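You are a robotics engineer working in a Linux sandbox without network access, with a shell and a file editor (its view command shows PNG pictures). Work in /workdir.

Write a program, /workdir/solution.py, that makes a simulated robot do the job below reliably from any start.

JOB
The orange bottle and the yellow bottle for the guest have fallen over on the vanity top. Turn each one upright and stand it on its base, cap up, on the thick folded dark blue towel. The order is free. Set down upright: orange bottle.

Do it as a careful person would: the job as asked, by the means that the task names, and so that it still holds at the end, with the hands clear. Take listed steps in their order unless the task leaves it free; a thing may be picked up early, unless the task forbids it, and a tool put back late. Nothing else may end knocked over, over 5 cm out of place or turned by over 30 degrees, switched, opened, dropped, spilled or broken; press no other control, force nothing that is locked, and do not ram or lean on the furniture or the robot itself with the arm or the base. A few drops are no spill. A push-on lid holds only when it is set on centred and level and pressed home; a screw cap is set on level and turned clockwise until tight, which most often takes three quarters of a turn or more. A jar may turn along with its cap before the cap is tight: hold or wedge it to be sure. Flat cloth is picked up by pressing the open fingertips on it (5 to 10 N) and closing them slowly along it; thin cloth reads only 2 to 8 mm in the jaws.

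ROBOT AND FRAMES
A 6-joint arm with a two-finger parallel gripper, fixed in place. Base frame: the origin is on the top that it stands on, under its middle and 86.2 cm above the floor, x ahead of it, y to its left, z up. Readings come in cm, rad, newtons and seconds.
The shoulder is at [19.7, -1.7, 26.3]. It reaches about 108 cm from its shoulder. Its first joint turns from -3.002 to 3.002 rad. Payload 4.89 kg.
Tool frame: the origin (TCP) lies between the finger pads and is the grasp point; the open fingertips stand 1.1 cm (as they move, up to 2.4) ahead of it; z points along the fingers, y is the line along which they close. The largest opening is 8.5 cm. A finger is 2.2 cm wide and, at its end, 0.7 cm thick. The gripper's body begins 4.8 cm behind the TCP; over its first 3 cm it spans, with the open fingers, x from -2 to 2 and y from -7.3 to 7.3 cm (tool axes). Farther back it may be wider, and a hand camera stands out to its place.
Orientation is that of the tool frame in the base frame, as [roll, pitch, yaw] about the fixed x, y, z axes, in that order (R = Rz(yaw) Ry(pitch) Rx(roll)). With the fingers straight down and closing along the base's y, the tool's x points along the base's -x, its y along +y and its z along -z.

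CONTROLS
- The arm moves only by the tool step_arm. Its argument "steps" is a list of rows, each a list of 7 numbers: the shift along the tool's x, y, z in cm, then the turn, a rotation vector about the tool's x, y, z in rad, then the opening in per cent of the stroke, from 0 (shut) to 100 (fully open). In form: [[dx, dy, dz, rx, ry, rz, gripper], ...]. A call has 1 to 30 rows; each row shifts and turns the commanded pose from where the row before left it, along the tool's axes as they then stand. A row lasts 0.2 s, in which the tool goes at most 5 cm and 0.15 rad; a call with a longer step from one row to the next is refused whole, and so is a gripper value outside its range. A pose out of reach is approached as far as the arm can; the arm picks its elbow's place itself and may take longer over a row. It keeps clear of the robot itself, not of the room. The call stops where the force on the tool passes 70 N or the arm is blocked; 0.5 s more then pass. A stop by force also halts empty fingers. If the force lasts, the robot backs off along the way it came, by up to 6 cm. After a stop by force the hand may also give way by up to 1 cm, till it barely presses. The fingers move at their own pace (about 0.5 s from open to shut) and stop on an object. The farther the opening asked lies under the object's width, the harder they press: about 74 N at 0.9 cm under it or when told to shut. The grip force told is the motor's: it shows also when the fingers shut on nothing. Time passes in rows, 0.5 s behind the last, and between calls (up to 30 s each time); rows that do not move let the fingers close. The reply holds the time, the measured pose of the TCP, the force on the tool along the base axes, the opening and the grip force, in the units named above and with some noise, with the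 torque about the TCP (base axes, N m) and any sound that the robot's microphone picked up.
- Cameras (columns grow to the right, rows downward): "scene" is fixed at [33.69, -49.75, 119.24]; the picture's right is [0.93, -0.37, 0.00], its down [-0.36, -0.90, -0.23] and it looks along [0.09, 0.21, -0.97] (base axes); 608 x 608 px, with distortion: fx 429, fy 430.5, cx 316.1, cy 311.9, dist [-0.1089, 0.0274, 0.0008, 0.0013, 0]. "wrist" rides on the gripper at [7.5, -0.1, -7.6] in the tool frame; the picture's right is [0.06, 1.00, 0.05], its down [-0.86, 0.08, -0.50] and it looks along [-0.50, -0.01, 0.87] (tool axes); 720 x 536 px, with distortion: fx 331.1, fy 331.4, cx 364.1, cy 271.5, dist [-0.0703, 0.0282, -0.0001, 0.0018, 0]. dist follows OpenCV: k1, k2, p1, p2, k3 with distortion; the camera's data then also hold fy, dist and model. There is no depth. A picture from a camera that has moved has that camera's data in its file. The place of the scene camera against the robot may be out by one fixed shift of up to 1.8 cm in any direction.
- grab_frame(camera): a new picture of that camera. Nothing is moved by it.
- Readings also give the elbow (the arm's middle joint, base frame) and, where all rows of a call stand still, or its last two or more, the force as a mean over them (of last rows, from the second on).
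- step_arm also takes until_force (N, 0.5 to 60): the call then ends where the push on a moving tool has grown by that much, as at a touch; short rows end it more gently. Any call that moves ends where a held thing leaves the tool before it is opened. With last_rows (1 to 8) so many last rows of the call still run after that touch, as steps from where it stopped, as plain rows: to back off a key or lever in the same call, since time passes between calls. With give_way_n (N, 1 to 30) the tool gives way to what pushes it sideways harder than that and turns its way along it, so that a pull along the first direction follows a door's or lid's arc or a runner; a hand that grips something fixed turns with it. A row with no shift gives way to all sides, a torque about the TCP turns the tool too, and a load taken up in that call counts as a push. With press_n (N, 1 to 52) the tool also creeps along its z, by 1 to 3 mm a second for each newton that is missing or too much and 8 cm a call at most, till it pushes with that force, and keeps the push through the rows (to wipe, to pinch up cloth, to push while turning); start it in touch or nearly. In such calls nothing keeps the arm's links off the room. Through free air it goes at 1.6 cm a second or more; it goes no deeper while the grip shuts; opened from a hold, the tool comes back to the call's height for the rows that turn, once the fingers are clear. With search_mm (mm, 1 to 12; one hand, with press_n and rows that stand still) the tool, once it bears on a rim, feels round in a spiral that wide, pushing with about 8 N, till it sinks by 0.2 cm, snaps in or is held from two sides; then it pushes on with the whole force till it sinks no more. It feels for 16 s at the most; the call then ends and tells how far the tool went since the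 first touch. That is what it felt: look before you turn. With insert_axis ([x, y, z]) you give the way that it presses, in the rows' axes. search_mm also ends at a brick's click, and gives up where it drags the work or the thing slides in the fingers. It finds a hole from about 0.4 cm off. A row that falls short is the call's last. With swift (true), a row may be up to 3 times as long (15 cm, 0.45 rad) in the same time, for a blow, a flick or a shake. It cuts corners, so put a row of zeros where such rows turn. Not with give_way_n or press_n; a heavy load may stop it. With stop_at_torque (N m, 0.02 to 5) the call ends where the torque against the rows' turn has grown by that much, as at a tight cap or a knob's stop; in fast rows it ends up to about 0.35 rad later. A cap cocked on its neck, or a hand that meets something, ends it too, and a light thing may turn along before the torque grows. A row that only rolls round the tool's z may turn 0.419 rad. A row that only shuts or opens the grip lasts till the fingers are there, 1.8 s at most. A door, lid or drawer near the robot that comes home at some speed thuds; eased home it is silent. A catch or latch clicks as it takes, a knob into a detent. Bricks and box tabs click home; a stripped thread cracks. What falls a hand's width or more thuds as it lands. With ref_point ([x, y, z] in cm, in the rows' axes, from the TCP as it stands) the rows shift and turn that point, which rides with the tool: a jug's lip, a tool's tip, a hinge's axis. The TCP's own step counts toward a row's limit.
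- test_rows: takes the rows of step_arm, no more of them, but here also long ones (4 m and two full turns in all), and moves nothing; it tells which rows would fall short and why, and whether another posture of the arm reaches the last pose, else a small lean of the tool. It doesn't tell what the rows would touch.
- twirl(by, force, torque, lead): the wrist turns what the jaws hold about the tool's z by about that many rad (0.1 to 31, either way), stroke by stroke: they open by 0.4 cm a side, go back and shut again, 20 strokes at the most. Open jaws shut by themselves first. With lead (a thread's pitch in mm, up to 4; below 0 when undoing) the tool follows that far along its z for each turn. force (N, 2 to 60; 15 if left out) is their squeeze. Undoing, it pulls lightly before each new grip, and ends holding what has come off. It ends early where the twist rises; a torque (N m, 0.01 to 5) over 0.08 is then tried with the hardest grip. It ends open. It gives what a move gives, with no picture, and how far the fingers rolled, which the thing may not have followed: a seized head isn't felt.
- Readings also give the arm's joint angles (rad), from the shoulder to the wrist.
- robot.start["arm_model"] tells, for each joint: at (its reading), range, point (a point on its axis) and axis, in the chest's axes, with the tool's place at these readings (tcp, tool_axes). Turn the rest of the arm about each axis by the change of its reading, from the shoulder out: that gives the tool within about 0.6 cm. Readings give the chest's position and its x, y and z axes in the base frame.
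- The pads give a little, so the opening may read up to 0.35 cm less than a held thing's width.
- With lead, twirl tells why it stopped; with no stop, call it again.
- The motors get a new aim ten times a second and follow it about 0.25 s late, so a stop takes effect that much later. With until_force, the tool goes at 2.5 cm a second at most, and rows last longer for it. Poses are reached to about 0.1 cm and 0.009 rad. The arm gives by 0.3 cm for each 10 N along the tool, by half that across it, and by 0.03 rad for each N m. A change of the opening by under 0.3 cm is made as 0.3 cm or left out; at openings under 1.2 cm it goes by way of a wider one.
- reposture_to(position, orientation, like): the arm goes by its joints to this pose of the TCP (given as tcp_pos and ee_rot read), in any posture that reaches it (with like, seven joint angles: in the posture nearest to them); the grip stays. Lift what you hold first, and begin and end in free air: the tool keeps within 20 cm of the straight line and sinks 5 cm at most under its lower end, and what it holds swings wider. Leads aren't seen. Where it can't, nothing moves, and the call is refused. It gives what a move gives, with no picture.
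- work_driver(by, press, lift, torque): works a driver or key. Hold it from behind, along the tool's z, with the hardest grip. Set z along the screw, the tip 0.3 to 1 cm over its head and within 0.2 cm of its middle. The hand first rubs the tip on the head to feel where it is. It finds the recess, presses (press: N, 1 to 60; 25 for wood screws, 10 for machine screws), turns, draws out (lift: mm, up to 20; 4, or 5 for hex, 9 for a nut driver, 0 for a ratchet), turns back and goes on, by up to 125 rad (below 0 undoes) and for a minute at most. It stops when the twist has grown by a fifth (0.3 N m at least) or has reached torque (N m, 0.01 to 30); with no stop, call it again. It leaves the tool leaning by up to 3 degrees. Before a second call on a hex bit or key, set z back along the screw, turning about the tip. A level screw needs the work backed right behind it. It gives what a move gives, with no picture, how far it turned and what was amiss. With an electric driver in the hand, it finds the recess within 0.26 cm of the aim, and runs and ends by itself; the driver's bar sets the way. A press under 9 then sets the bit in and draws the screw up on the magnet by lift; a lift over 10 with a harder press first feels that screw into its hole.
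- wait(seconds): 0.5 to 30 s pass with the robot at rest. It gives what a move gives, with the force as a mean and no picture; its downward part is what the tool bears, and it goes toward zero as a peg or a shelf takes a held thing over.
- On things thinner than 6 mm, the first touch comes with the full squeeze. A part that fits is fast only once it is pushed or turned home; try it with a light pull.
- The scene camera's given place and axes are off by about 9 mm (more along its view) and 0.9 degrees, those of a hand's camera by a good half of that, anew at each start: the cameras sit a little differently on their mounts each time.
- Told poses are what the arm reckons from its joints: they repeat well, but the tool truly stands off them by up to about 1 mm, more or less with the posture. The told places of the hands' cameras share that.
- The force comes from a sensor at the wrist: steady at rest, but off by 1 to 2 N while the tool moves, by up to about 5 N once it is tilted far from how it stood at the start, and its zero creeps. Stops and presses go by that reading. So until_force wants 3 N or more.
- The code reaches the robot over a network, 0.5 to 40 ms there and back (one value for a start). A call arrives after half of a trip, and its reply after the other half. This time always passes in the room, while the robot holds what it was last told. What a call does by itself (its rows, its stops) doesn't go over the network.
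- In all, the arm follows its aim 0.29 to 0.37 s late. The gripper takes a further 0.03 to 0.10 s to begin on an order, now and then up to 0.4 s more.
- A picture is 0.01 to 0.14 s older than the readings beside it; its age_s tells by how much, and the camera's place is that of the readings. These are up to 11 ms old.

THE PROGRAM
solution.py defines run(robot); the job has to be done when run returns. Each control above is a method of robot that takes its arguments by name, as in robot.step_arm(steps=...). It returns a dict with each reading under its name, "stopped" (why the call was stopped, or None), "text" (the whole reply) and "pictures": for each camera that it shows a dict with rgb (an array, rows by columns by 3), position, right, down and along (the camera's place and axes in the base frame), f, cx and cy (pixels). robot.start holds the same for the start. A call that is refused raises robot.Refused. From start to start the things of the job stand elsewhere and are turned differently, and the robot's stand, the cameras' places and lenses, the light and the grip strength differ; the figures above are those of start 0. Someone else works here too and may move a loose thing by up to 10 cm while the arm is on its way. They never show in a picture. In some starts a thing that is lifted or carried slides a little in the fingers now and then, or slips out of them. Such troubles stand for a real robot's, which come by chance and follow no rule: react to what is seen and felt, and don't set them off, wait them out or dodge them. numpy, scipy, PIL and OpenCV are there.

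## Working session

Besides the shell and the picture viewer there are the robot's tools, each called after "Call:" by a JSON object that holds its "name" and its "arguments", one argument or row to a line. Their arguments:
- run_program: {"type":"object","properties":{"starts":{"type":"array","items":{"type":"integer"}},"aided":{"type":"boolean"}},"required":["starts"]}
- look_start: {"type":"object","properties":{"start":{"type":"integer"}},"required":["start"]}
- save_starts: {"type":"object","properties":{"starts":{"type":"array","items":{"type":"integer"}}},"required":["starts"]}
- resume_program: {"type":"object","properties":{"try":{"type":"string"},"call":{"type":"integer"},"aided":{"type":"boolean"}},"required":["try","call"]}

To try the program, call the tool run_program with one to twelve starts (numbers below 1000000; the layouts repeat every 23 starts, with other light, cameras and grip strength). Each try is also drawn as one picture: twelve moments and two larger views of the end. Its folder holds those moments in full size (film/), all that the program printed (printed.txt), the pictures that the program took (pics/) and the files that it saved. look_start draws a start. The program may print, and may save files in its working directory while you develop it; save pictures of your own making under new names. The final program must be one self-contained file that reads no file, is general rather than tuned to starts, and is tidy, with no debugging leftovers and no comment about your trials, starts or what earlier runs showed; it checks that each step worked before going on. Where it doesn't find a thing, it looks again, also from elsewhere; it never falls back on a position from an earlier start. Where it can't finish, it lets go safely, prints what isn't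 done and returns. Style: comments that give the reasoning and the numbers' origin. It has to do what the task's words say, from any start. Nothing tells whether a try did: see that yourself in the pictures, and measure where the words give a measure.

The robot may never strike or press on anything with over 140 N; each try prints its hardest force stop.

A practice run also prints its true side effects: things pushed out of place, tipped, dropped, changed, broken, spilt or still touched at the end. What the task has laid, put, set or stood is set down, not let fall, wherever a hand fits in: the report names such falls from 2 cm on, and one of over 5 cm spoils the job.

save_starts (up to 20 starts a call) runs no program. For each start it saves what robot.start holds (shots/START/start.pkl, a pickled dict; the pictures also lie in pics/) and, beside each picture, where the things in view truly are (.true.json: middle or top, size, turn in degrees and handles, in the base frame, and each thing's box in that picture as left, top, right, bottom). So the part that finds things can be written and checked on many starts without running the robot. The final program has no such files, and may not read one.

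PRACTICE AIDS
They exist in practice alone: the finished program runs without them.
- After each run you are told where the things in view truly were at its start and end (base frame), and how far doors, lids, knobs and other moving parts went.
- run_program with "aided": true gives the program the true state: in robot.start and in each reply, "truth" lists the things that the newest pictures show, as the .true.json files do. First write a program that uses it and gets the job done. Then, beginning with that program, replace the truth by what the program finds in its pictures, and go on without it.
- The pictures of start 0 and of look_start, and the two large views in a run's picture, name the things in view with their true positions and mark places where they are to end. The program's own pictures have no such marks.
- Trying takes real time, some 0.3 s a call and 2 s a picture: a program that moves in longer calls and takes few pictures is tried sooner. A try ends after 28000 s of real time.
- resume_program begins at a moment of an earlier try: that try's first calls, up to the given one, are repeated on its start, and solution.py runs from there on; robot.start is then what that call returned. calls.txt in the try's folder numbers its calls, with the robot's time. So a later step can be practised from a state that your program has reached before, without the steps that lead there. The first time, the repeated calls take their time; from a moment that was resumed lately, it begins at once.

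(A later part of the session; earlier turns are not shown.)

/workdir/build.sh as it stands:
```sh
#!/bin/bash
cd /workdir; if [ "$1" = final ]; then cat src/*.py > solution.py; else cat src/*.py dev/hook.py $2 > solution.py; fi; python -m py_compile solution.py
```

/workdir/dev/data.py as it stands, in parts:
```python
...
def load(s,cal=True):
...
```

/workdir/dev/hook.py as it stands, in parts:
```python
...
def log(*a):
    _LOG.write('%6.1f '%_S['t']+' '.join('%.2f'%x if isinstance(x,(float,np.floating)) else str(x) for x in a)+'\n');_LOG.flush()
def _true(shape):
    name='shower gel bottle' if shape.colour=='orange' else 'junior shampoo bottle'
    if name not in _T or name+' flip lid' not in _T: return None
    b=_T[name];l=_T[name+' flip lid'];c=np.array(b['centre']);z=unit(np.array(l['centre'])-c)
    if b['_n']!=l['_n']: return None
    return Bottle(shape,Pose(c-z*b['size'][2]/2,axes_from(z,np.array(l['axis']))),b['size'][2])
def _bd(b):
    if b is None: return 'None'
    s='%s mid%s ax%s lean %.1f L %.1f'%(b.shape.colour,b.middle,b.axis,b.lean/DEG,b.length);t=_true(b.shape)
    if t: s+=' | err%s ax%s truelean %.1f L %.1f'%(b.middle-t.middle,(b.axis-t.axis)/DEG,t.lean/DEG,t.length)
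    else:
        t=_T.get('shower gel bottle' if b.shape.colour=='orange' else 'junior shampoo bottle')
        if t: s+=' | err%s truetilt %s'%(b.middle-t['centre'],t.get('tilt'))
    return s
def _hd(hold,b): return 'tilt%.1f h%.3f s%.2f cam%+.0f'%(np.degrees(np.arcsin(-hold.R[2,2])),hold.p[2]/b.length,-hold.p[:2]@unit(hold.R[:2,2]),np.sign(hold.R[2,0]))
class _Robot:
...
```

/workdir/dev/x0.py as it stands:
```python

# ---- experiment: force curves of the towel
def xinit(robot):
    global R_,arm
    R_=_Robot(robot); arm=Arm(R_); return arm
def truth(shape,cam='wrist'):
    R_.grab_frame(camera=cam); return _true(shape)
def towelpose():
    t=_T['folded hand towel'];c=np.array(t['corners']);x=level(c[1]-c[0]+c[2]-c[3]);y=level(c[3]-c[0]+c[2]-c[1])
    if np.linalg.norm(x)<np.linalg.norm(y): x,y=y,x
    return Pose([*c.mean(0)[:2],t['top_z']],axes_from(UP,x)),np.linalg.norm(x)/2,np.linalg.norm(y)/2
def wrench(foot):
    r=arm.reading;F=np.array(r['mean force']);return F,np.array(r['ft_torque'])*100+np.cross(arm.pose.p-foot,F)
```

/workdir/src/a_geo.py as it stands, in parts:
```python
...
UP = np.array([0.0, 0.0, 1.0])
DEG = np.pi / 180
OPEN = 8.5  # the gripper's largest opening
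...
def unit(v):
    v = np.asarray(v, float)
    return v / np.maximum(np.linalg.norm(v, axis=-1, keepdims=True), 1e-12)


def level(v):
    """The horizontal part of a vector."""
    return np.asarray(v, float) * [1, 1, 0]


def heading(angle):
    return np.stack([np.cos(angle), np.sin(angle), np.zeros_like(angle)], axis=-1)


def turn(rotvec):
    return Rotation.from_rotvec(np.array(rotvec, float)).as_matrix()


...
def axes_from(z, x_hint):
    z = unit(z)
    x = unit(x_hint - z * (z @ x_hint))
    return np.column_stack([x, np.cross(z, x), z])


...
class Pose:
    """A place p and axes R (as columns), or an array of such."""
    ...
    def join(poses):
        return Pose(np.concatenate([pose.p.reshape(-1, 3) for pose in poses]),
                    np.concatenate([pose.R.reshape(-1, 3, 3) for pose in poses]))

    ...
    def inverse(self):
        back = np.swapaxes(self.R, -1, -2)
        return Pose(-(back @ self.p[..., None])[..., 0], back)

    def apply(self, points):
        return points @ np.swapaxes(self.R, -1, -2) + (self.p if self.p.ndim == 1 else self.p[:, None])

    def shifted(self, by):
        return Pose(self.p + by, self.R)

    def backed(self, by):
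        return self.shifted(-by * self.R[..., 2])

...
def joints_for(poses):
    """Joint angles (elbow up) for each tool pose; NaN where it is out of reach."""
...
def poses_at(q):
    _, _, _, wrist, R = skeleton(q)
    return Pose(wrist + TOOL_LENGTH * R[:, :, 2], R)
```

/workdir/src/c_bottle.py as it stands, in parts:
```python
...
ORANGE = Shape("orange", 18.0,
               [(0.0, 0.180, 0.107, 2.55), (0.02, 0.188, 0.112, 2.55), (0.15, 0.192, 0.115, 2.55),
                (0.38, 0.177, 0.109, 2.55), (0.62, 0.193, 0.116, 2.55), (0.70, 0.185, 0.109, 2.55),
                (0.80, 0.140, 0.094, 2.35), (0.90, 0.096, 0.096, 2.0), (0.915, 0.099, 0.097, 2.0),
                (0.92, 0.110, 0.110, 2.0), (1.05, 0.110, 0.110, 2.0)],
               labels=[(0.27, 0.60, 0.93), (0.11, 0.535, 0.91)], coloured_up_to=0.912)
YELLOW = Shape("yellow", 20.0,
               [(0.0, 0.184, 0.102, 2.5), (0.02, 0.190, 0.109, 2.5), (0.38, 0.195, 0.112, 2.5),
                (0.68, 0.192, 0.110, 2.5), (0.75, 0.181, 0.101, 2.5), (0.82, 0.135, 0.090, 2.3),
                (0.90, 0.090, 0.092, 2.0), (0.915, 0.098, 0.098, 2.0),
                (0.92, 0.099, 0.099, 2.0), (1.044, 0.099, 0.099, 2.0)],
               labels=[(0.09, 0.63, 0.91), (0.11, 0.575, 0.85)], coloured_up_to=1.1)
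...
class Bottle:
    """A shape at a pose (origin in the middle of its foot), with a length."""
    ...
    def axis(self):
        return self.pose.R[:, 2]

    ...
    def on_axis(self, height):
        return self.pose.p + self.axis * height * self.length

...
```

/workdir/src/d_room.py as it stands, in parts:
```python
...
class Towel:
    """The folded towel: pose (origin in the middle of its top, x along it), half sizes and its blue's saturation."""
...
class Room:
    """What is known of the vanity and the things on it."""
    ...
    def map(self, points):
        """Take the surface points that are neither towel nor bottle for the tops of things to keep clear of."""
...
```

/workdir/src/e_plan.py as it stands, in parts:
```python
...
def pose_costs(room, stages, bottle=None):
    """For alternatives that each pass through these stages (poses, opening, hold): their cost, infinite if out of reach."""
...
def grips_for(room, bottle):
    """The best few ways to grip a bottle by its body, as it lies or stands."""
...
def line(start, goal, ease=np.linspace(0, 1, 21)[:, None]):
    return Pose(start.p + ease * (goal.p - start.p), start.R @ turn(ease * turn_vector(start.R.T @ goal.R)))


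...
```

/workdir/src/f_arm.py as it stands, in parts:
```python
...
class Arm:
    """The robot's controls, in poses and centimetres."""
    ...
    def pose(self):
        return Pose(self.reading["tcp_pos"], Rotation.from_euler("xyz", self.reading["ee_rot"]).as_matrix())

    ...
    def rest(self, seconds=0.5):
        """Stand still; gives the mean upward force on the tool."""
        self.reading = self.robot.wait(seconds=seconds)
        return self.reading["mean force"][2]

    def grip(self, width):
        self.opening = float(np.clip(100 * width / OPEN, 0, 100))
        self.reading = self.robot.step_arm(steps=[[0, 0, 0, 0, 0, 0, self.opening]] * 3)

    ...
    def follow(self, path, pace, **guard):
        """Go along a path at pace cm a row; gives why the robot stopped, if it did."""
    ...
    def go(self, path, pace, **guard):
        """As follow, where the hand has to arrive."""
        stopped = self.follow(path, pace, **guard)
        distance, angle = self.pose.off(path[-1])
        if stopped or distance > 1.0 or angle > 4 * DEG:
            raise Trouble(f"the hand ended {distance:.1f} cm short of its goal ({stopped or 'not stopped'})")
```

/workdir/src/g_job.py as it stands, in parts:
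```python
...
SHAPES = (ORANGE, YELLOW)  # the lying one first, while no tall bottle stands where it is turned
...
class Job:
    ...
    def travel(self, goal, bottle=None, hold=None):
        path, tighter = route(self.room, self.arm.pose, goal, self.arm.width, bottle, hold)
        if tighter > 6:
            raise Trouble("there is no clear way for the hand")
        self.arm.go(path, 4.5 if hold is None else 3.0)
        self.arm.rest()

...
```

```bash
cd /workdir; grep -v -e '#' -e snap runs/015_start9/log.txt | cut -c1-140 | tail -70
```

```text
   0.0 towel [39.75 -1.82  4.6 ] [-0.97  0.24  0.  ] 24.61 17.17
 132.3 y0 -90
 154.8 TRIAL -7 0 0.00 f 18 7.9@-3.0 [1. 0.] [ 1. -6.] [ 1. -6.] z -2.7 1.20 [1.6, -0.4, 1.7, 1.5]
 174.5 TRIAL -5 0 0.00 f 19 7.2@-2.9 [ 0. -1.] [-1. -6.] [-1. -6.] z -2.6 1.20 [1.6, 1.5, 1.7, 1.5]
 194.8 TRIAL -3 0 0.00 f 19 8.3@-3.0 [-1. -0.] [ 0. -1.] [ 0. -1.] z -2.7 1.20 [1.7, 1.4, 1.7, 1.5]
 214.7 TRIAL 0 0 0.00 f 21 9.4@-3.0 [0. 0.] [ 4. -7.] [ 4. -7.] z -2.6 1.20 [1.6, 1.4, 1.7, 1.5]
 234.8 TRIAL 3 0 0.00 f 21 8.4@-3.0 [1. 0.] [ 4. -6.] [ 4. -6.] z -2.6 1.20 [1.6, 1.4, -0.2, 1.5]
```

```bash
cd /workdir
tail -3 runs/015_start9/log.txt | cut -c1-120; grep -n "#1[0-2] " runs/015_start9/log.txt | cut -c1-100; sed -n 80,88p runs/015_start9/calls.txt
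cat > dev/x4.py <<'E'
def run(robot):
  try:
    xinit(robot);arm.opening=0;S=ORANGE;nm='shower gel bottle';w0=arm.width
    def tr():
        b=_true(S)
        if b is None or _T[nm]['_n']!=_S['calls']: b=truth(S) or truth(S,'scene')
        return b
    T=Pose([39.75,-1.82,4.6],axes_from(UP,np.array([-.97,.24,0])))
    hold=tr().pose.inverse()@arm.pose
    for u,v,yaw in [(u,0,0) for u in(-7,-5,0,5)]+[(u,0,-90) for u in(5,0,-2.5,-7)]:
        Rz=T.R@turn(UP*yaw*DEG)
        def to(z,pace=1):
            g=Pose(T.apply(np.array([u,v,z])),Rz)@hold;p=line(arm.pose,g)
            if np.isnan(joints_for(p)).any(): return False
            arm.follow(p,pace);return True
        def ln(): return '%.0f,%.1f'%tuple((tr().axis@Rz)[:2]/DEG)
        to(.7,2);f0=arm.rest();hold=tr().pose.inverse()@arm.pose
        to(-4.2,.5);f=arm.rest()-f0;to(-2.2,.3);f1=arm.rest()-f0
        out=[ln()];z1=tr().pose.p[2]-T.p[2]
        for w in (.6,1.2,2,3,4.4):
            arm.grip(w0+w);out.append(ln())
        log('TRIAL',u,v,yaw,'f %.0f %.1f@%.1f'%(f,f1,z1),*out,'foot',T.inverse().apply(tr().pose.p).round(1))
        y=(tr().axis@Rz)[1]/DEG
        if abs(y)>4.5:
            p0=arm.pose;out=[]
            for d in np.arange(.5,4.1,.5):
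                arm.follow(line(arm.pose,p0.shifted(-np.sign(y)*d*Rz[:,1])),.15);out.append(ln())
                if (tr().axis@Rz)[1]*np.sign(y)<-6.5*DEG: break
            out.append('back')
            for d in np.arange(d-1,-.6,-1):
                arm.follow(line(arm.pose,p0.shifted(-np.sign(y)*max(d,0)*Rz[:,1])),.2);out.append(ln())
            log('   SWEEP',*out)
        arm.grip(w0+2);arm.grip(w0+.8);arm.grip(0)
        if abs(arm.width-w0)>.8: break
        arm.follow(line(arm.pose,arm.pose.shifted(3.5*UP)),1)
  except Exception: log(traceback.format_exc())
E
./build.sh dev "dev/x0.py dev/x4.py"
```

```text
 234.8     #66 wait 0 {'seconds': 4} [37.15, -1.23, 18.71] F [0.05, 0.28, -0.26] w 8.53 0.20 q [-0.53 -0.33  2.54  2.21 
 234.8 TRIAL 3 0 0.00 f 21 8.4@-3.0 [1. 0.] [ 4. -6.] [ 4. -6.] z -2.6 1.20 [1.6, 1.4, -0.2, 1.5]
 236.5     #67 step_arm 3  [37.17, -1.22, 18.73] F [-0.07, -0.3, 0.65] w 3.89 67.60 q [-0.53 -0.33  2.54  2.21  1.52 -0.
11: 130.9     #10 step_arm 3  [44.41, -3.14, 19.99] F [-0.02, 0.34, 1.19] w 4.47 66.30 q [-0.44 -0.1
12: 132.3     #11 step_arm 4  [44.43, -3.16, 23.49] F [0.1, 0.4, -4.2] w 4.47 66.50 q [-0.44 -0.17  
80 126.5 s wait
81 129.2 s step_arm
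82 130.9 s step_arm
83 132.3 s step_arm
84 132.3 s grab_frame
85 139.0 s step_arm
86 139.9 s step_arm
87 140.9 s wait
88 143.6 s step_arm
```

Call:
{"name": "resume_program", "arguments": {
  "try": "015_start9",
  "call": 84,
  "aided": true
}}

```text
start 9: the program ran to its end; ended at 224 s after 58 calls; force stops 0; side effects: shower gel was dropped, not set down; picture: runs/016_start9/film.png
truly, at the start (base frame, cm): shower gel bottle middle [65.3, 10.3, 2.7], turned -90.0 degrees; folded hand towel middle [39.7, -1.8, 1.7]; junior shampoo bottle middle [102.9, 21.3, 17.9], turned 177.0 degrees; face cloth middle [44.0, 32.5, -0.5], its own corners [[59.4, 46.4, -0.7], [30.5, 48.2, -0.4], [28.9, 18.6, -0.6], [58.3, 17.8, -0.4]], 100% lying open; bath salts lid middle [43.8, 54.8, 7.5], turned 176.0 degrees; measuring jug middle [18.6, 29.4, 6.7], turned 60.0 degrees; shower gel bottle flip lid middle [55.5, 10.7, 2.7], turned to 0.0 degrees (shut 0.0, open 150.0); bath salts jar middle [43.8, 54.8, 3.6], turned 176.0 degrees; left mirror door middle [31.7, 51.2, 66.7], turned to 0.0 degrees (shut 0.0, open 105.0); teaspoon middle [55.3, 55.1, -0.1], turned -123.0 degrees; lid middle [27.2, 55.4, 4.1], turned 23.0 degrees; wide-tooth comb middle [65.4, 46.3, -0.3], turned 179.0 degrees; body butter jar middle [27.2, 55.4, 1.7], turned 23.0 degrees
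truly, at the end (base frame, cm): shower gel bottle middle [40.9, 10.5, 3.1], turned -4.0 degrees; folded hand towel middle [39.8, -1.4, 1.2]; junior shampoo bottle middle [102.9, 21.3, 17.9], turned 177.0 degrees; shower gel bottle flip lid middle [41.5, 20.2, 1.5], turned to -0.0 degrees (shut 0.0, open 150.0); measuring jug middle [18.6, 29.4, 6.7], turned 60.0 degrees; face cloth middle [44.1, 32.5, -0.6], its own corners [[59.4, 46.4, -0.7], [30.5, 48.2, -0.5], [29.1, 18.6, -0.6], [58.3, 17.7, -0.4]], 100% lying open
truly, parts that move: shower gel bottle flip lid turns from 0 (shut) to 150 (open) degrees: 0 at the start, 0 to 0.1 on the way, -0 at the end; left mirror door turns from 0 (shut) to 105 (open) degrees: 0 at the start, 0 to 0 on the way, 0 at the end
```

```bash
cd /workdir; grep -v -e '#' -e snap runs/016_start9/log.txt | cut -c1-170 | tail -70
```

```text
 155.3 TRIAL -7 0 0 f 18 4.3@-2.7 0,-0.6 1,-0.4 1,-0.4 1,-0.4 1,-0.4 1,-0.4 foot [-7.1  0.1 -2.6]
 178.0 TRIAL -5 0 0 f 23 8.5@-3.0 -0,-0.7 -0,-0.7 -0,-0.7 -0,-0.7 -0,-0.7 -0,-0.7 foot [-4.8  0.2 -2.7]
 200.9 TRIAL 0 0 0 f 13 0.7@-2.0 -1,-1.6 9,-55.3 10,-55.7 10,-55.6 10,-55.6 10,-55.6 foot [ 0.2 -3.2  0. ]
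 219.5    SWEEP 10,-55.6 10,-55.6 10,-55.6 10,-55.6 10,-55.6 10,-55.6 10,-55.6 10,-55.6 back 10,-55.6 10,-55.6 10,-55.6 10,-55.6
```

```bash
cd /workdir
cat > dev/x5.py <<'E'
def run(robot):
  try:
    xinit(robot);arm.opening=0;S=ORANGE;nm='shower gel bottle'
    b=truth(S) or truth(S,'scene');hold=b.pose.inverse()@arm.pose;w0=arm.width
    R_.grab_frame(camera='scene');T,a_,b_=towelpose();log('towel',T.p,T.R[:,0],a_,b_)
    goal=poses_at(np.array([[0.15,0.45,2.16,1.53,2.42,-0.39]]))[0]
    q0=joints_for(arm.pose.shifted(15*UP));q1=joints_for(goal.shifted(10*UP))
    arm.go(line(arm.pose,arm.pose.shifted(15*UP)),3);arm.go(poses_at(q0+np.linspace(0,1,40)[:,None]*(q1-q0)),3);arm.rest()
    truth(S);truth(S,'scene')
    def tr():
        b=_true(S)
        if b is None or _T[nm]['_n']!=_S['calls']: b=truth(S) or truth(S,'scene')
        return b
    for u,v,yaw in [(5,0,-90),(-5,0,-90),(0,0,-90),(2.5,0,-90),(-2.5,0,-90),(7,0,-90),(5,2,-90),(5,-2,-90),(-7,0,-90)]:
        Rz=T.R@turn(UP*yaw*DEG)
        def to(z,pace=1): arm.follow(line(arm.pose,Pose(T.apply(np.array([u,v,z])),Rz)@hold),pace)
        def ln(): return '%.0f,%.1f'%tuple((tr().axis@Rz)[:2]/DEG)
        for mode in('direct','staged'):
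            to(.7,2);arm.rest();hold=tr().pose.inverse()@arm.pose
            to(.3);f0=arm.rest();F0=np.array(arm.reading['mean force']);to(-4,.5);f=arm.rest()-f0
            arm.follow(line(arm.pose,arm.pose.shifted(.7*UP)),.2)
            for _ in range(6):
                f1=arm.rest()-f0
                if abs(f1-4.3)<.6: break
                arm.follow(line(arm.pose,arm.pose.shifted((f1-4.3)/13*UP)),.2)
            arm.rest(1.5);F=(np.array(arm.reading['mean force'])-F0)@Rz
            out=[ln()];z1=tr().pose.p[2]-T.p[2]
            for w in (2.4,) if mode=='direct' else (.5,1,1.6,2.4):
                arm.grip(w0+w);out.append(ln())
            arm.rest(3);out.append(ln());t=_T['folded hand towel']
            log('TRIAL',u,v,mode,'f %.0f'%f,F.round(1),'@%.1f'%z1,*out,'foot',T.inverse().apply(tr().pose.p).round(1),t['centre'][2],[c[2] for c in t['corners']])
            ok=tr().lean<6*DEG
            if ok:
                p0=arm.pose;out=[]
                for d in (1.4,-1.4,1.7,-1.7,2,-2,2.3,-2.3):
                    arm.follow(line(arm.pose,p0.shifted(d*Rz[:,1])),.15);a=(tr().axis@Rz)[1]/DEG
                    arm.follow(line(arm.pose,p0),.15);c=(tr().axis@Rz)[1]/DEG;out.append('%.0f>%.0f'%(a,c))
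                    if abs(c)>7: break
                log('    PUSH',*out)
            arm.grip(w0+1);arm.grip(0)
            if abs(arm.width-w0)>.8 or tr().lean>12*DEG: return
            arm.follow(line(arm.pose,arm.pose.shifted(3.5*UP)),1)
            if ok: break
  except Exception: log(traceback.format_exc())
E
./build.sh dev "dev/x0.py dev/x5.py"
```

```text
(no output)
```

Call:
{"name": "resume_program", "arguments": {
  "try": "010_start9",
  "call": 41,
  "aided": true
}}

```text
start 9: the program ran to its end; ended at 65 s after 3 calls; force stops 0; side effects: shower gel is still touched; picture: runs/017_start9/film.png
truly, at the start (base frame, cm): shower gel bottle middle [65.3, 10.3, 2.7], turned -90.0 degrees; folded hand towel middle [39.7, -1.8, 1.7]; junior shampoo bottle middle [102.9, 21.3, 17.9], turned 177.0 degrees; face cloth middle [44.0, 32.5, -0.5], its own corners [[59.4, 46.4, -0.7], [30.5, 48.2, -0.4], [28.9, 18.6, -0.6], [58.3, 17.8, -0.4]], 100% lying open; bath salts lid middle [43.8, 54.8, 7.5], turned 176.0 degrees; measuring jug middle [18.6, 29.4, 6.7], turned 60.0 degrees; shower gel bottle flip lid middle [55.5, 10.7, 2.7], turned to 0.0 degrees (shut 0.0, open 150.0); bath salts jar middle [43.8, 54.8, 3.6], turned 176.0 degrees; left mirror door middle [31.7, 51.2, 66.7], turned to 0.0 degrees (shut 0.0, open 105.0); teaspoon middle [55.3, 55.1, -0.1], turned -123.0 degrees; lid middle [27.2, 55.4, 4.1], turned 23.0 degrees; wide-tooth comb middle [65.4, 46.3, -0.3], turned 179.0 degrees; body butter jar middle [27.2, 55.4, 1.7], turned 23.0 degrees
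truly, at the end (base frame, cm): shower gel bottle middle [65.4, 10.3, 6.7], turned -89.0 degrees; folded hand towel middle [39.7, -1.8, 1.7]; junior shampoo bottle middle [102.9, 21.3, 17.9], turned 177.0 degrees; scrubbing brush middle [80.6, 11.6, 3.5], turned -93.0 degrees; toilet roll middle [78.7, 28.9, 4.2], turned -63.0 degrees; toilet roll middle [90.6, -0.4, 4.2], turned 62.0 degrees; face cloth middle [44.0, 32.5, -0.5], its own corners [[59.4, 46.4, -0.7], [30.5, 48.2, -0.4], [28.9, 18.6, -0.6], [58.3, 17.8, -0.4]], 100% lying open; wide-tooth comb middle [65.4, 46.3, -0.3], turned 179.0 degrees; hair dryer middle [100.1, 28.1, 2.2], turned 177.0 degrees; cream cleanser middle [92.6, 37.6, 9.8], turned -122.0 degrees; cream cleanser flip lid middle [92.6, 37.6, 21.0], turned to -0.0 degrees (shut 0.0, open 150.0); hair dryer switch middle [104.7, 29.9, 4.0], slid to -0.0 (shut 0.0, open 1.9); junior shampoo bottle flip lid middle [102.9, 21.3, 28.9], turned to -0.0 degrees (shut 0.0, open 150.0); tissue middle [85.9, 51.1, 2.7], its own corners [[95.5, 56.5, 2.1], [76.1, 56.2, 2.1], [76.2, 52.3, 6.1], [95.5, 52.7, 6.1]], 55% lying open
truly, parts that move: shower gel bottle flip lid turns from 0 (shut) to 150 (open) degrees: 0 at the start, 0 to 0 on the way, 0 at the end; left mirror door turns from 0 (shut) to 105 (open) degrees: 0 at the start, 0 to 0 on the way, 0 at the end; cream cleanser flip lid turns from 0 (shut) to 150 (open) degrees: -0 at the start, -0 to -0 on the way, -0 at the end; hair dryer switch slides from 0 (shut) to 19 (open) mm: -0 at the start, -0 to -0 on the way, -0 at the end; junior shampoo bottle flip lid turns from 0 (shut) to 150 (open) degrees: -0 at the start, -0 to -0 on the way, -0 at the end
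```

```bash
cd /workdir; grep -v -e '#' -e snap runs/017_start9/log.txt | cut -c1-170 | tail -70
```

```text
   0.0 Traceback (most recent call last):
  File "solution.py", line 1445, in run
    b=truth(S) or truth(S,'scene');hold=b.pose.inverse()@arm.pose;w0=arm.width
                                        ^^^^^^
AttributeError: 'NoneType' object has no attribute 'pose'
```

```bash
cd /workdir && grep " 77.9 s" runs/014_start9/calls.txt; python - <<'E'
s=open('dev/x5.py').read()
a=s.index("    b=truth(S) or");b=s.index("    def tr():")
s=s[:a]+"    w0=arm.width;T=Pose([39.73,-1.8,4.6],axes_from(UP,np.array([-.97,.24,0])))\n"+s[b:]
s=s.replace("    for u,v,yaw in","    hold=tr().pose.inverse()@arm.pose\n    for u,v,yaw in")
open('dev/x5.py','w').write(s)
E
./build.sh dev "dev/x0.py dev/x5.py"
```

```text
51 77.9 s wait
```

Call:
{"name": "resume_program", "arguments": {
  "try": "014_start9",
  "call": 51,
  "aided": true
}}

```text
start 9: the program ran to its end; ended at 419 s after 210 calls; force stops 0; side effects: the hand isn't clear of shower gel; picture: runs/018_start9/film.png
truly, at the start (base frame, cm): shower gel bottle middle [65.3, 10.3, 2.7], turned -90.0 degrees; folded hand towel middle [39.7, -1.8, 1.7]; junior shampoo bottle middle [102.9, 21.3, 17.9], turned 177.0 degrees; face cloth middle [44.0, 32.5, -0.5], its own corners [[59.4, 46.4, -0.7], [30.5, 48.2, -0.4], [28.9, 18.6, -0.6], [58.3, 17.8, -0.4]], 100% lying open; bath salts lid middle [43.8, 54.8, 7.5], turned 176.0 degrees; measuring jug middle [18.6, 29.4, 6.7], turned 60.0 degrees; shower gel bottle flip lid middle [55.5, 10.7, 2.7], turned to 0.0 degrees (shut 0.0, open 150.0); bath salts jar middle [43.8, 54.8, 3.6], turned 176.0 degrees; left mirror door middle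 [31.7, 51.2, 66.7], turned to 0.0 degrees (shut 0.0, open 105.0); teaspoon middle [55.3, 55.1, -0.1], turned -123.0 degrees; lid middle [27.2, 55.4, 4.1], turned 23.0 degrees; wide-tooth comb middle [65.4, 46.3, -0.3], turned 179.0 degrees; body butter jar middle [27.2, 55.4, 1.7], turned 23.0 degrees
truly, at the end (base frame, cm): shower gel bottle middle [43.6, -1.9, 4.2], turned -92.0 degrees; folded hand towel middle [40.3, -2.2, 1.1]; junior shampoo bottle middle [102.9, 21.3, 17.9], turned 177.0 degrees; shower gel bottle flip lid middle [53.5, -2.3, 4.0], turned to 0.0 degrees (shut 0.0, open 150.0); measuring jug middle [18.6, 29.4, 6.7], turned 60.0 degrees; face cloth middle [44.0, 32.5, -0.5], its own corners [[59.4, 46.4, -0.7], [30.5, 48.2, -0.4], [28.9, 18.6, -0.6], [58.3, 17.8, -0.4]], 100% lying open; sponge middle [0.8, 23.0, 0.8]
truly, parts that move: shower gel bottle flip lid turns from 0 (shut) to 150 (open) degrees: 0 at the start, 0 to 0 on the way, 0 at the end; left mirror door turns from 0 (shut) to 105 (open) degrees: 0 at the start, 0 to 0 on the way, 0 at the end; cream cleanser flip lid turns from 0 (shut) to 150 (open) degrees: -0 at the start, -0 to -0 on the way, -0 at the end; hair dryer switch slides from 0 (shut) to 19 (open) mm: -0 at the start, -0 to -0 on the way, -0 at the end; junior shampoo bottle flip lid turns from 0 (shut) to 150 (open) degrees: -0 at the start, -0 to -0 on the way, -0 at the end
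```

```bash
cd /workdir; grep -v -e '#' -e snap runs/018_start9/log.txt | cut -c1-170 | tail -70
```

```text
  98.2 TRIAL 5 0 direct f 23 [ 0.2 -0.4  4.7] @-2.8 -1,-0.1 4,8.7 4,8.7 foot [ 4.7 -0.  -2.6] 1.40 [3.5, 3.5, -0.1, -0.3]
 127.7 TRIAL 5 0 staged f 21 [-0.3 -0.3  4.6] @-2.8 -1,-0.1 1,2.1 1,2.1 1,2.1 1,2.1 1,2.1 foot [ 5.  -0.1 -2.7] 1.40 [3.5, 3.5, -0.2, -0.4]
 144.3     PUSH 2>2 -0>-0 21>11
 174.1 TRIAL -5 0 direct f 19 [ 0.  -0.1  4. ] @-2.7 -0,-0.7 -0,-0.7 -0,-0.7 foot [-4.9 -0.2 -2.6] 1.30 [-0.1, -0.4, 1.7, 1.5]
 179.5     PUSH 2>-10
 206.9 TRIAL 0 0 direct f 22 [-0.2 -0.1  4.5] @-2.8 0,0.0 1,10.4 1,10.4 foot [-0.3 -0.1 -2.5] 1.20 [-0.2, 1.5, 1.7, 1.6]
 238.0 TRIAL 0 0 staged f 23 [ 0.1 -0.2  4.1] @-2.6 -0,0.6 1,2.5 1,2.5 1,2.5 1,2.5 1,2.5 foot [-0.2  0.1 -2.5] 1.20 [-0.2, 1.5, 1.7, 1.5]
 254.8     PUSH 3>3 -1>-1 23>13
 284.0 TRIAL 2.50 0 direct f 20 [-0.1 -0.   4. ] @-2.7 0,-2.9 0,6.6 0,6.6 foot [ 2.6 -0.  -2.6] 1.20 [-0.2, 1.5, 1.7, 1.5]
 312.9 TRIAL 2.50 0 staged f 20 [-0.2 -0.4  4. ] @-2.7 0,-2.9 0,0.7 0,0.7 0,0.7 0,0.7 0,0.7 foot [ 2.6  0.  -2.6] 1.20 [-0.2, 1.5, 1.7, 1.5]
 318.2     PUSH 14>10
 345.9 TRIAL -2.50 0 direct f 17 [ 0.2 -0.8  4.4] @-2.7 0,-4.1 2,-16.3 2,-16.3 foot [-1.9  0.2 -2.5] 1.20 [-0.2, 1.6, 1.6, 1.5]
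 376.4 TRIAL -2.50 0 staged f 32 [ 0.4 -0.   4.2] @-2.6 1,0.3 -1,-1.4 -0,-3.6 -0,-3.6 -0,-3.6 -0,-3.6 foot [-2.6  0.5 -2.6] 1.20 [-0.2, 1.5, 1.6, 1.4]
 386.9     PUSH 1>1 -21>-13
 415.5 TRIAL 7 0 direct f 23 [-0.1  0.6  4.2] @-2.7 2,2.8 14,-55.5 12,-56.1 foot [ 5.4  1.  -0.2] 1.10 [1.7, 1.2, 1.5, 1.3]
```

```bash
cd /workdir
grep " 127.7 s" runs/018_start9/calls.txt
cat > dev/x6.py <<'E'
def run(robot):
  try:
    xinit(robot);S=ORANGE;nm='shower gel bottle';arm.opening=100
    T=Pose([39.73,-1.8,4.6],axes_from(UP,np.array([-.97,.24,0])))
    def tr():
        b=_true(S)
        if b is None or _T[nm]['_n']!=_S['calls']: b=truth(S) or truth(S,'scene')
        return b
    def ln():
        b=tr();return '%.1f,%.1f'%tuple((b.axis@T.R)[:2]/DEG) if b else str(_T[nm].get('tilt'))
    arm.grip(OPEN);arm.go(line(arm.pose,arm.pose.backed(8).shifted(2*UP)),1.5);log('OUT',ln());arm.go(line(arm.pose,arm.pose.shifted(22*UP)),3)
    arm.rest(20);log('OUT',ln());arm.grip(0)
    z=unit(T.R@[.4,-.4,-1]);g=Pose(T.apply(np.array([-6,0,0.]))-2.4*z,axes_from(z,-T.R[:,0]));q0=joints_for(arm.pose);q1=joints_for(g.shifted(25*UP));log(q0,q1)
    arm.go(poses_at(q0+np.linspace(0,1,40)[:,None]*(q1-q0)),3);arm.rest();arm.go(line(arm.pose,g.shifted(2*UP)),2);log('OVER',ln());f0=arm.rest()
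    for d in (1,.5,0,-.5,-1,-1.5,-2,-2.5,-3,-2,-1,-3,2):
        arm.go(line(arm.pose,g.shifted(d*UP)),.2);a=ln();f=arm.rest(1)-f0;log('POKE',d,f,a,ln())
        if _T[nm].get('tilt',0)>20: break
  except Exception: log(traceback.format_exc())
E
./build.sh dev "dev/x0.py dev/x6.py"
```

```text
86 127.7 s wait
```

Call:
{"name": "resume_program", "arguments": {
  "try": "018_start9",
  "call": 86,
  "aided": true
}}

```text
start 9: the program ran to its end; ended at 178 s after 13 calls; force stops 0; side effects: none; picture: runs/019_start9/film.png
truly, at the start (base frame, cm): shower gel bottle middle [65.3, 10.3, 2.7], turned -90.0 degrees; folded hand towel middle [39.7, -1.8, 1.7]; junior shampoo bottle middle [102.9, 21.3, 17.9], turned 177.0 degrees; face cloth middle [44.0, 32.5, -0.5], its own corners [[59.4, 46.4, -0.7], [30.5, 48.2, -0.4], [28.9, 18.6, -0.6], [58.3, 17.8, -0.4]], 100% lying open; bath salts lid middle [43.8, 54.8, 7.5], turned 176.0 degrees; measuring jug middle [18.6, 29.4, 6.7], turned 60.0 degrees; shower gel bottle flip lid middle [55.5, 10.7, 2.7], turned to 0.0 degrees (shut 0.0, open 150.0); bath salts jar middle [43.8, 54.8, 3.6], turned 176.0 degrees; left mirror door middle [31.7, 51.2, 66.7], turned to 0.0 degrees (shut 0.0, open 105.0); teaspoon middle [55.3, 55.1, -0.1], turned -123.0 degrees; lid middle [27.2, 55.4, 4.1], turned 23.0 degrees; wide-tooth comb middle [65.4, 46.3, -0.3], turned 179.0 degrees; body butter jar middle [27.2, 55.4, 1.7], turned 23.0 degrees
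truly, at the end (base frame, cm): shower gel bottle middle [23.7, 3.8, 3.0], turned -113.0 degrees; folded hand towel middle [39.6, -1.8, 1.4]; junior shampoo bottle middle [102.9, 21.3, 17.9], turned 177.0 degrees; shower gel bottle flip lid middle [14.7, 7.7, 1.5], turned to -0.0 degrees (shut 0.0, open 150.0); face cloth middle [44.0, 32.5, -0.5], its own corners [[59.4, 46.4, -0.7], [30.5, 48.2, -0.4], [28.9, 18.6, -0.6], [58.3, 17.8, -0.4]], 100% lying open; scrubbing brush middle [80.6, 11.6, 3.5], turned -93.0 degrees; measuring jug middle [18.6, 29.4, 6.7], turned 60.0 degrees; toilet roll middle [90.6, -0.4, 4.2], turned 62.0 degrees
truly, parts that move: shower gel bottle flip lid turns from 0 (shut) to 150 (open) degrees: 0 at the start, 0 to 0 on the way, -0 at the end; left mirror door turns from 0 (shut) to 105 (open) degrees: 0 at the start, 0 to 0 on the way, 0 at the end
```

```bash
cd /workdir; grep -v -e '#' -e snap runs/019_start9/log.txt | cut -c1-170 | tail -70
```

```text
 131.9 OUT 2.1,-1.3
 155.3 OUT 2.1,-1.3
 157.2 [[ 0.37  0.11  1.89  0.94  2.43 -0.41]] [[-0.58  0.01  1.86  1.4   1.36  2.68]]
 173.7 OVER 2.1,-1.3
 178.1 POKE 1 -0.22 55.9,-9.4 55.9,-9.4
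```

```bash
cd /workdir
head -30 runs/008_start14/calls.txt | tr '\n' ';'; head -3 runs/008_start14/log.txt | cut -c1-200
cat > dev/x7.py <<'E'
def scan(robot,S,T,W,trials,tilt=40,h=.6,press=-3.8):
  try:
    xinit(robot);arm.opening=0;nm='shower gel bottle' if S is ORANGE else 'junior shampoo bottle'
    if T is None: R_.grab_frame(camera='scene');T=towelpose()[0];log('towel',T.p,T.R[:,0])
    def tr():
        b=_true(S)
        if b is None or _T[nm]['_n']!=_S['calls']: b=truth(S) or truth(S,'scene')
        return b
    b=tr();hold=b.pose.inverse()@arm.pose;cam=np.sign(hold.R[2,0]);tw=np.array([0,0,0.]);tw[0]=-np.sign(hold.R[0,2])
    c,s=np.cos(tilt*DEG),np.sin(tilt*DEG);nom=Pose(h*b.length*UP+.5*tw,axes_from(-c*tw-s*UP,cam*(c*UP-s*tw)));arm_=h*b.length
    log('yaw now',np.degrees(np.arctan2(*(T.R.T@b.pose.R[:,0])[1::-1])));first=True
    for u,v,yaw in trials:
        Rz=T.R@turn(UP*yaw*DEG);w0=arm.width
        def to(z,pace=1):
            p=line(arm.pose,Pose(T.apply(np.array([u,v,z])),Rz)@hold)
            if np.isnan(joints_for(p)).any(): return False
            arm.follow(p,pace);return True
        def ln(): return (tr().axis@Rz)[:2]/DEG
        if not to(.5,2): log('TRIAL',u,v,yaw,'skip');continue
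        f0=arm.rest();hold=tr().pose.inverse()@arm.pose;to(press,.7);to(-2.4,.4)
        for _ in range(4):
            f1=arm.rest()-f0
            if abs(f1-W)<.8: break
            arm.follow(line(arm.pose,arm.pose.shifted((f1-W)/13*UP)),.2)
        z1=tr().pose.p[2]-T.p[2];out=[]
        if first: arm.grip(w0+.5);arm.rest(2);arm.grip(OPEN);l=ln();first=False
        else:
            gap=arm_*7*DEG;arm.grip(w0+2*gap);arm.rest(1);l=ln();p0=arm.pose;cur=l[1]
            for a in (3,-3,5,-5):
                if abs(cur)>5.5: break
                d=np.sign(a)*gap+(l[1]+a)*DEG*arm_
                arm.follow(Pose.join([line(p0,p0.shifted(d*Rz[:,1])),line(p0.shifted(d*Rz[:,1]),p0)]),.2);arm.rest(1);cur=ln()[1];out.append('%+d>%.0f'%(a,cur))
            log('TRIAL',u,v,yaw,'z%.1f'%z1,'%.0f,%.0f'%tuple(l),*out,'STABLE' if abs(cur)<=5.5 else '')
            arm.grip(w0+1.2)
        b=tr()
        if b.lean>15*DEG: return
        up=Pose(b.on_axis(h)-h*b.length*axes_from(Rz[:,1],b.axis)[:,0],axes_from(axes_from(Rz[:,1],b.axis)[:,0],Rz[:,0]))
        arm.follow(line(arm.pose,up@nom),1);arm.grip(0)
        if not 3.8<arm.width<5.5: return
        arm.follow(line(arm.pose,arm.pose.shifted(3.5*UP)),1);hold=tr().pose.inverse()@arm.pose
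  except Exception: log(traceback.format_exc())
E
cat > tmp/r.py <<'E'
def run(robot):
    T=Pose([39.73,-1.8,4.6],axes_from(UP,np.array([-.97,.24,0])))
    scan(robot,ORANGE,T,4.3,[(5,0,-90)]+[(u,v,y) for y in(-90,-135,-180) for v in(0,1.5,3,4.5) for u in(0,-1.3,-2.6,-3.9,-5.2,-6.5,-7.8)])
E
./build.sh dev "dev/x0.py dev/x7.py tmp/r.py"
```

```text
1 3.1 s step_arm;2 7.4 s step_arm;3 8.3 s step_arm;4 8.3 s grab_frame;5 8.3 s grab_frame;6 9.8 s step_arm;7 10.6 s step_arm;8 10.6 s grab_frame;9 12.3 s step_arm;10 13.1 s step_arm;11 13.1 s grab_frame;12 14.9 s step_arm;13 15.7 s step_arm;14 15.7 s grab_frame;15 15.8 s grab_frame;16 16.8 s step_arm;17 16.8 s grab_frame;18 20.7 s step_arm;19 20.7 s grab_frame;20 22.2 s step_arm;21 23.6 s step_arm;22 25.1 s step_arm;23 26.3 s step_arm;24 26.3 s grab_frame;25 27.2 s step_arm;26 28.2 s step_arm;27 29.0 s step_arm;28 29.8 s step_arm;29 30.8 s step_arm;30 30.8 s grab_frame;move [40.2 11.7 19.6] err [ 0.02 -0.01  0.04] 0.004 t 40.6 None F [-0.4, 0.9, -1.1] [-0.3, -0.04, -0.03] w 4.49 23.7 q [-0.677, 0.07, 0.0, 2.405, 1.539, 0.787, -2.655] []
move [40.2 11.7 17.8] err [-0.06  0.03  0.03] 0.004 t 41.6 None F [-0.7, 1.0, 0.4] [-0.34, -0.08, -0.05] w 4.49 23.6 q [-0.675, 0.12, 0.0, 2.424, 1.609, 0.787, -2.656] []
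move [40.2 11.7 16.8] err [-0.04 -0.03 -0.04] 0.003 t 42.6 None F [-1.2, 1.1, 2.5] [-0.45, -0.09, -0.12] w 4.49 23.2 q [-0.677, 0.154, 0.0, 2.433, 1.648, 0.789, -2.658] []
```

Call:
{"name": "resume_program", "arguments": {
  "try": "014_start9",
  "call": 51,
  "aided": true
}}

```text
start 9: the program ran to its end; ended at 495 s after 241 calls; force stops 0; side effects: shower gel on the floor; shower gel was dropped, not set down; picture: runs/020_start9/film.png
truly, at the start (base frame, cm): shower gel bottle middle [65.3, 10.3, 2.7], turned -90.0 degrees; folded hand towel middle [39.7, -1.8, 1.7]; junior shampoo bottle middle [102.9, 21.3, 17.9], turned 177.0 degrees; face cloth middle [44.0, 32.5, -0.5], its own corners [[59.4, 46.4, -0.7], [30.5, 48.2, -0.4], [28.9, 18.6, -0.6], [58.3, 17.8, -0.4]], 100% lying open; bath salts lid middle [43.8, 54.8, 7.5], turned 176.0 degrees; measuring jug middle [18.6, 29.4, 6.7], turned 60.0 degrees; shower gel bottle flip lid middle [55.5, 10.7, 2.7], turned to 0.0 degrees (shut 0.0, open 150.0); bath salts jar middle [43.8, 54.8, 3.6], turned 176.0 degrees; left mirror door middle [31.7, 51.2, 66.7], turned to 0.0 degrees (shut 0.0, open 105.0); teaspoon middle [55.3, 55.1, -0.1], turned -123.0 degrees; lid middle [27.2, 55.4, 4.1], turned 23.0 degrees; wide-tooth comb middle [65.4, 46.3, -0.3], turned 179.0 degrees; body butter jar middle [27.2, 55.4, 1.7], turned 23.0 degrees
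truly, at the end (base frame, cm): shower gel bottle middle [21.2, -54.7, -88.2], turned -49.0 degrees; folded hand towel middle [39.3, -2.1, 1.2]; junior shampoo bottle middle [102.9, 21.3, 17.9], turned 177.0 degrees; face cloth middle [44.0, 32.5, -0.5], its own corners [[59.4, 46.4, -0.7], [30.5, 48.2, -0.4], [28.9, 18.6, -0.6], [58.3, 17.8, -0.4]], 100% lying open; measuring jug middle [18.6, 29.4, 6.7], turned 60.0 degrees; scrubbing brush middle [80.6, 11.6, 3.5], turned -93.0 degrees
truly, parts that move: shower gel bottle flip lid turns from 0 (shut) to 150 (open) degrees: 0 at the start, 0 to 0 on the way, -0 at the end; left mirror door turns from 0 (shut) to 105 (open) degrees: 0 at the start, 0 to 0 on the way, 0 at the end
```

```bash
cd /workdir; grep -v -e '#' -e snap runs/020_start9/log.txt | cut -c8-170 | tail -90
```

```text
yaw now -90.00
TRIAL 0 0 -90 z-2.7 -1,0 +3>8 
TRIAL -1.30 0 -90 z-2.7 2,8 
TRIAL -2.60 0 -90 z-2.7 0,-1 +3>-7 
TRIAL -3.90 0 -90 z-2.6 -1,-0 +3>9 
TRIAL -5.20 0 -90 z-2.6 0,-1 +3>-7 
TRIAL -6.50 0 -90 z-2.7 -0,1 +3>9 
TRIAL -7.80 0 -90 z-2.7 -1,-0 +3>-6 
TRIAL 0 1.50 -90 z-2.6 0,1 +3>7 
TRIAL -1.30 1.50 -90 z-2.7 0,-1 +3>6 
TRIAL -2.60 1.50 -90 z-2.7 1,0 +3>-7 
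TRIAL -3.90 1.50 -90 z-2.7 -1,0 +3>7 
TRIAL -5.20 1.50 -90 z-2.8 0,0 +3>7 
TRIAL -6.50 1.50 -90 z-2.6 -1,-0 +3>7 
TRIAL -7.80 1.50 -90 z-2.7 0,0 +3>-5 -3>-5 +5>7 
TRIAL 0 3 -90 z-2.7 -1,-5 +3>-5 -3>-5 +5>-5 -5>-6 
Traceback (most recent call last):
"solution.py", line 1473, in scan
.follow(Pose.join([line(p0,p0.shifted(d*Rz[:,1])),line(p0.shifted(d*Rz[:,1]),p0)]),.2);arm.rest(1);cur=ln()[1];out.append('%+d>%.0f'%(a,cur))
                                                                                                       ~~^^
"solution.py", line 1459, in ln
 ln(): return (tr().axis@Rz)[:2]/DEG
               ^^^^^^^^^
teError: 'NoneType' object has no attribute 'axis'
```

```bash
cd /workdir
grep " 40.6 s" runs/008_start14/calls.txt
cat > tmp/r.py <<'E'
def run(robot):
    t=[t for t in robot.grab_frame(camera='scene')['truth'] if 'towel' in t['name']][0];_T[t['name']]=t;T=towelpose()[0]
    xinit(robot);b=truth(YELLOW) or truth(YELLOW,'scene')
    if T.R[:,0]@b.pose.R[:,0]<0: T=Pose(T.p,T.R@turn(UP*np.pi))
    scan(robot,YELLOW,T,3.8,[(6,0,0)]+[(u,v,y) for y in(0,45,90,-45,-90) for v in(0,2) for u in(6,4,2,0,-3,-6)],h=.6)
E
./build.sh dev "dev/x0.py dev/x7.py tmp/r.py"
```

```text
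39 40.6 s step_arm
```

Call:
{"name": "resume_program", "arguments": {
  "try": "008_start14",
  "call": 39,
  "aided": true
}}

```text
start 14: the program ran to its end; ended at 102 s after 42 calls; force stops 0; side effects: spare shampoo is still touched; picture: runs/021_start14/film.png
truly, at the start (base frame, cm): shower gel bottle middle [59.3, 16.6, 1.2], turned 92.0 degrees; folded hand towel middle [40.1, 6.5, 1.6]; junior shampoo bottle middle [102.0, 37.9, 17.7], turned -175.0 degrees
truly, at the end (base frame, cm): shower gel bottle middle [59.3, 16.6, 1.2], turned 92.0 degrees; folded hand towel middle [40.2, 6.5, 1.4]; junior shampoo bottle middle [39.4, 13.1, 11.8], turned -80.0 degrees; junior shampoo bottle flip lid middle [37.8, 15.6, 22.1], turned to -0.0 degrees (shut 0.0, open 150.0); shower gel bottle flip lid middle [49.6, 16.2, 1.2], turned to -0.0 degrees (shut 0.0, open 150.0); top left vanity drawer middle [46.3, 26.5, -13.4], slid to 0.0 (shut 0.0, open 64.7); face cloth middle [41.5, 40.2, -0.6], its own corners [[54.4, 56.4, -0.8], [25.5, 53.8, -0.5], [28.6, 24.0, -0.7], [58.0, 27.7, -0.5]], 100% lying open; measuring jug middle [12.9, 34.2, 6.7], turned 31.0 degrees; sponge middle [-0.2, 24.1, 0.7]
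truly, parts that move: shower gel bottle flip lid turns from 0 (shut) to 150 (open) degrees: 0 at the start, 0 to 0 on the way, -0 at the end; junior shampoo bottle flip lid turns from 0 (shut) to 150 (open) degrees: -0 at the start, -0 to -0 on the way, -0 at the end; top right vanity drawer slides from 0 (shut) to 647 (open) mm: 0 at the start, 0 to 0 on the way, 0 at the end; top left vanity drawer slides from 0 (shut) to 647 (open) mm: 0 at the start, 0 to 0 on the way, 0 at the end
```

```bash
cd /workdir; grep -v -e '#' -e snap runs/021_start14/log.txt | cut -c8-170 | tail -90
```

```text
yaw now 0.46
TRIAL 6 0 0 z-2.7 -1,-0 +3>8 
TRIAL 4 0 0 z-2.7 -0,1 +3>11 
```

```bash
cd /workdir
cat > dev/x8.py <<'E'
def mkjob(robot,path):
    global R_,arm
    R_=_Robot(robot);j=Job.__new__(Job);j.arm=arm=Arm(R_);d=pickle.load(open(path,'rb'));r=j.room=Room.__new__(Room)
    r.vanity=Pose(*d['vanity']);r.side=d['side'];r.camera=Pose(*d['camera']);r.table=d['table'];t=d['towel'];r.towel=Towel(Pose(t[0],t[1]),t[2],t[3])
    r.bottles={s:Bottle(s,Pose(b[0],b[1]),b[2]) for s,b in zip(SHAPES,d['bottles'])};r.map(d['P']);arm.seat=Pose(*d['seat']);return j
NM={ORANGE:'shower gel bottle',YELLOW:'junior shampoo bottle'}
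def tr(S):
    b=_true(S)
    for cam in('wrist','scene','scene','wrist'):
        if b is None or _T[NM[S]]['_n']!=_S['calls']: b=truth(S,cam)
    return b
def mkhold(b,face,tilt,h,cam,short=.4):
    tw=heading(np.array(face*90*DEG));c,s=np.cos(tilt*DEG),np.sin(tilt*DEG)
    return Pose(h*b.length*UP+short*tw,axes_from(-c*tw-s*UP,cam*(c*UP-s*tw)))
def jmove(goal,up=0,pace=3):
    q0=joints_for(arm.pose);q1=joints_for(goal);t=np.linspace(0,1,40)[:,None]
    arm.go(poses_at(q0+t*(q1-q0)).shifted(4*t*(1-t)*up*UP),pace);arm.rest()
def mv(g,pace=1,**k): return arm.follow(line(arm.pose,g),pace,**k)
def unload(f0,W):
    for _ in range(6):
        f1=arm.rest()-f0
        if abs(f1-W)<.5: break
        mv(arm.pose.shifted(np.clip((f1-W)/13,-.4,.5)*UP),.15)
    return f1
E
cat > tmp/r.py <<'E'
def run(robot):
  try:
    j=mkjob(robot,'/workdir/runs/010_start8/room012.pkl');room=j.room;T=room.towel.pose
    O,Y=room.bottles[ORANGE],room.bottles[YELLOW]
    go=[g for g in grips_for(room,O)]
    face=1 if O.pose.R[2,1]>0 else 3
    ho=mkhold(O,face,40,.4,-1,.3);Ro=T.R@turn(UP*112*DEG);n=unit(level(Ro@ho.R[:,2]));So=Pose(T.p-2.7*n,Ro);log('n',n@T.R)
    best=[]
    for f,tilt,cam,flip in itertools.product((0,2),(20,30,40),(1,-1),(0,np.pi)):
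        h=mkhold(Y,f,tilt,.58,cam,.7);S=Pose(T.p+2.7*n,Ro@turn(UP*flip))
        c=pose_costs(room,[(Pose.join([Y.pose@h]),OPEN,None)],Y)[0]+pose_costs(room,[(Pose.join([(S@h).shifted(-3*UP)]),OPEN,h)],Y)[0]
        best.append((c,f,tilt,cam,h,S))
    c,f,tilt,cam,hy,Sy=min(best,key=lambda b:b[0]);log('yellow',c,f,tilt,cam)
    take=Y.pose@hy;j.travel(take.backed(8));arm.go(line(arm.pose,take),.7,until_force=7);f0=arm.rest();arm.grip(0);w0=arm.width
    for k in range(4):
        mv(arm.pose.shifted(UP),.5);log('LIFT',arm.rest()-f0,arm.width,_hd(tr(YELLOW).pose.inverse()@arm.pose,Y) if tr(YELLOW) else '')
    W=f0-arm.rest();j.travel((Sy@hy).shifted(8*UP),Y,hy);b=tr(YELLOW);hy=b.pose.inverse()@arm.pose if b else hy;log('HOLD',_hd(hy,Y),W)
    S=Pose(Sy.p,turn(np.cross(UP,-n)*3*DEG)@Sy.R)
    mv((S@hy).shifted(.5*UP),2);f0=arm.rest();mv((S@hy).shifted(-2.4*UP),.3);unload(f0,W)
    for w in (.4,1,3):
        arm.grip(w0+w);arm.rest(1);b=tr(YELLOW);log('YREL',b and (b.axis@Ro/DEG))
    mv(arm.pose.backed(9),1);arm.grip(OPEN);mv(arm.pose.shifted(10*UP),3);Y=room.bottles[YELLOW]=tr(YELLOW);log(_bd(Y))
    take=Pose(O.pose.p,axes_from(level(O.axis),level(O.pose.R[:,0])))@ho;take=Pose([*take.p[:2],2.25],take.R)
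    j.travel(take.backed(8));arm.go(line(arm.pose,take),.7,until_force=7);arm.grip(0);mv(arm.pose.shifted(24*UP),3);arm.rest()
    b=tr(ORANGE);log('OHOLD',b and [a.tolist() for a in vars(b.pose.inverse()@arm.pose).values()])
    jmove((So@ho).shifted(20*UP-6*n));mv((So@ho).shifted(3*UP-4*n),2);arm.rest()
    b=tr(ORANGE);log('OHOLD',b and [a.tolist() for a in vars(b.pose.inverse()@arm.pose).values()]);log(_bd(tr(YELLOW)))
  except Exception: log(traceback.format_exc())
E
./build.sh dev "dev/x0.py dev/x8.py tmp/r.py"
```

```text
(no output)
```

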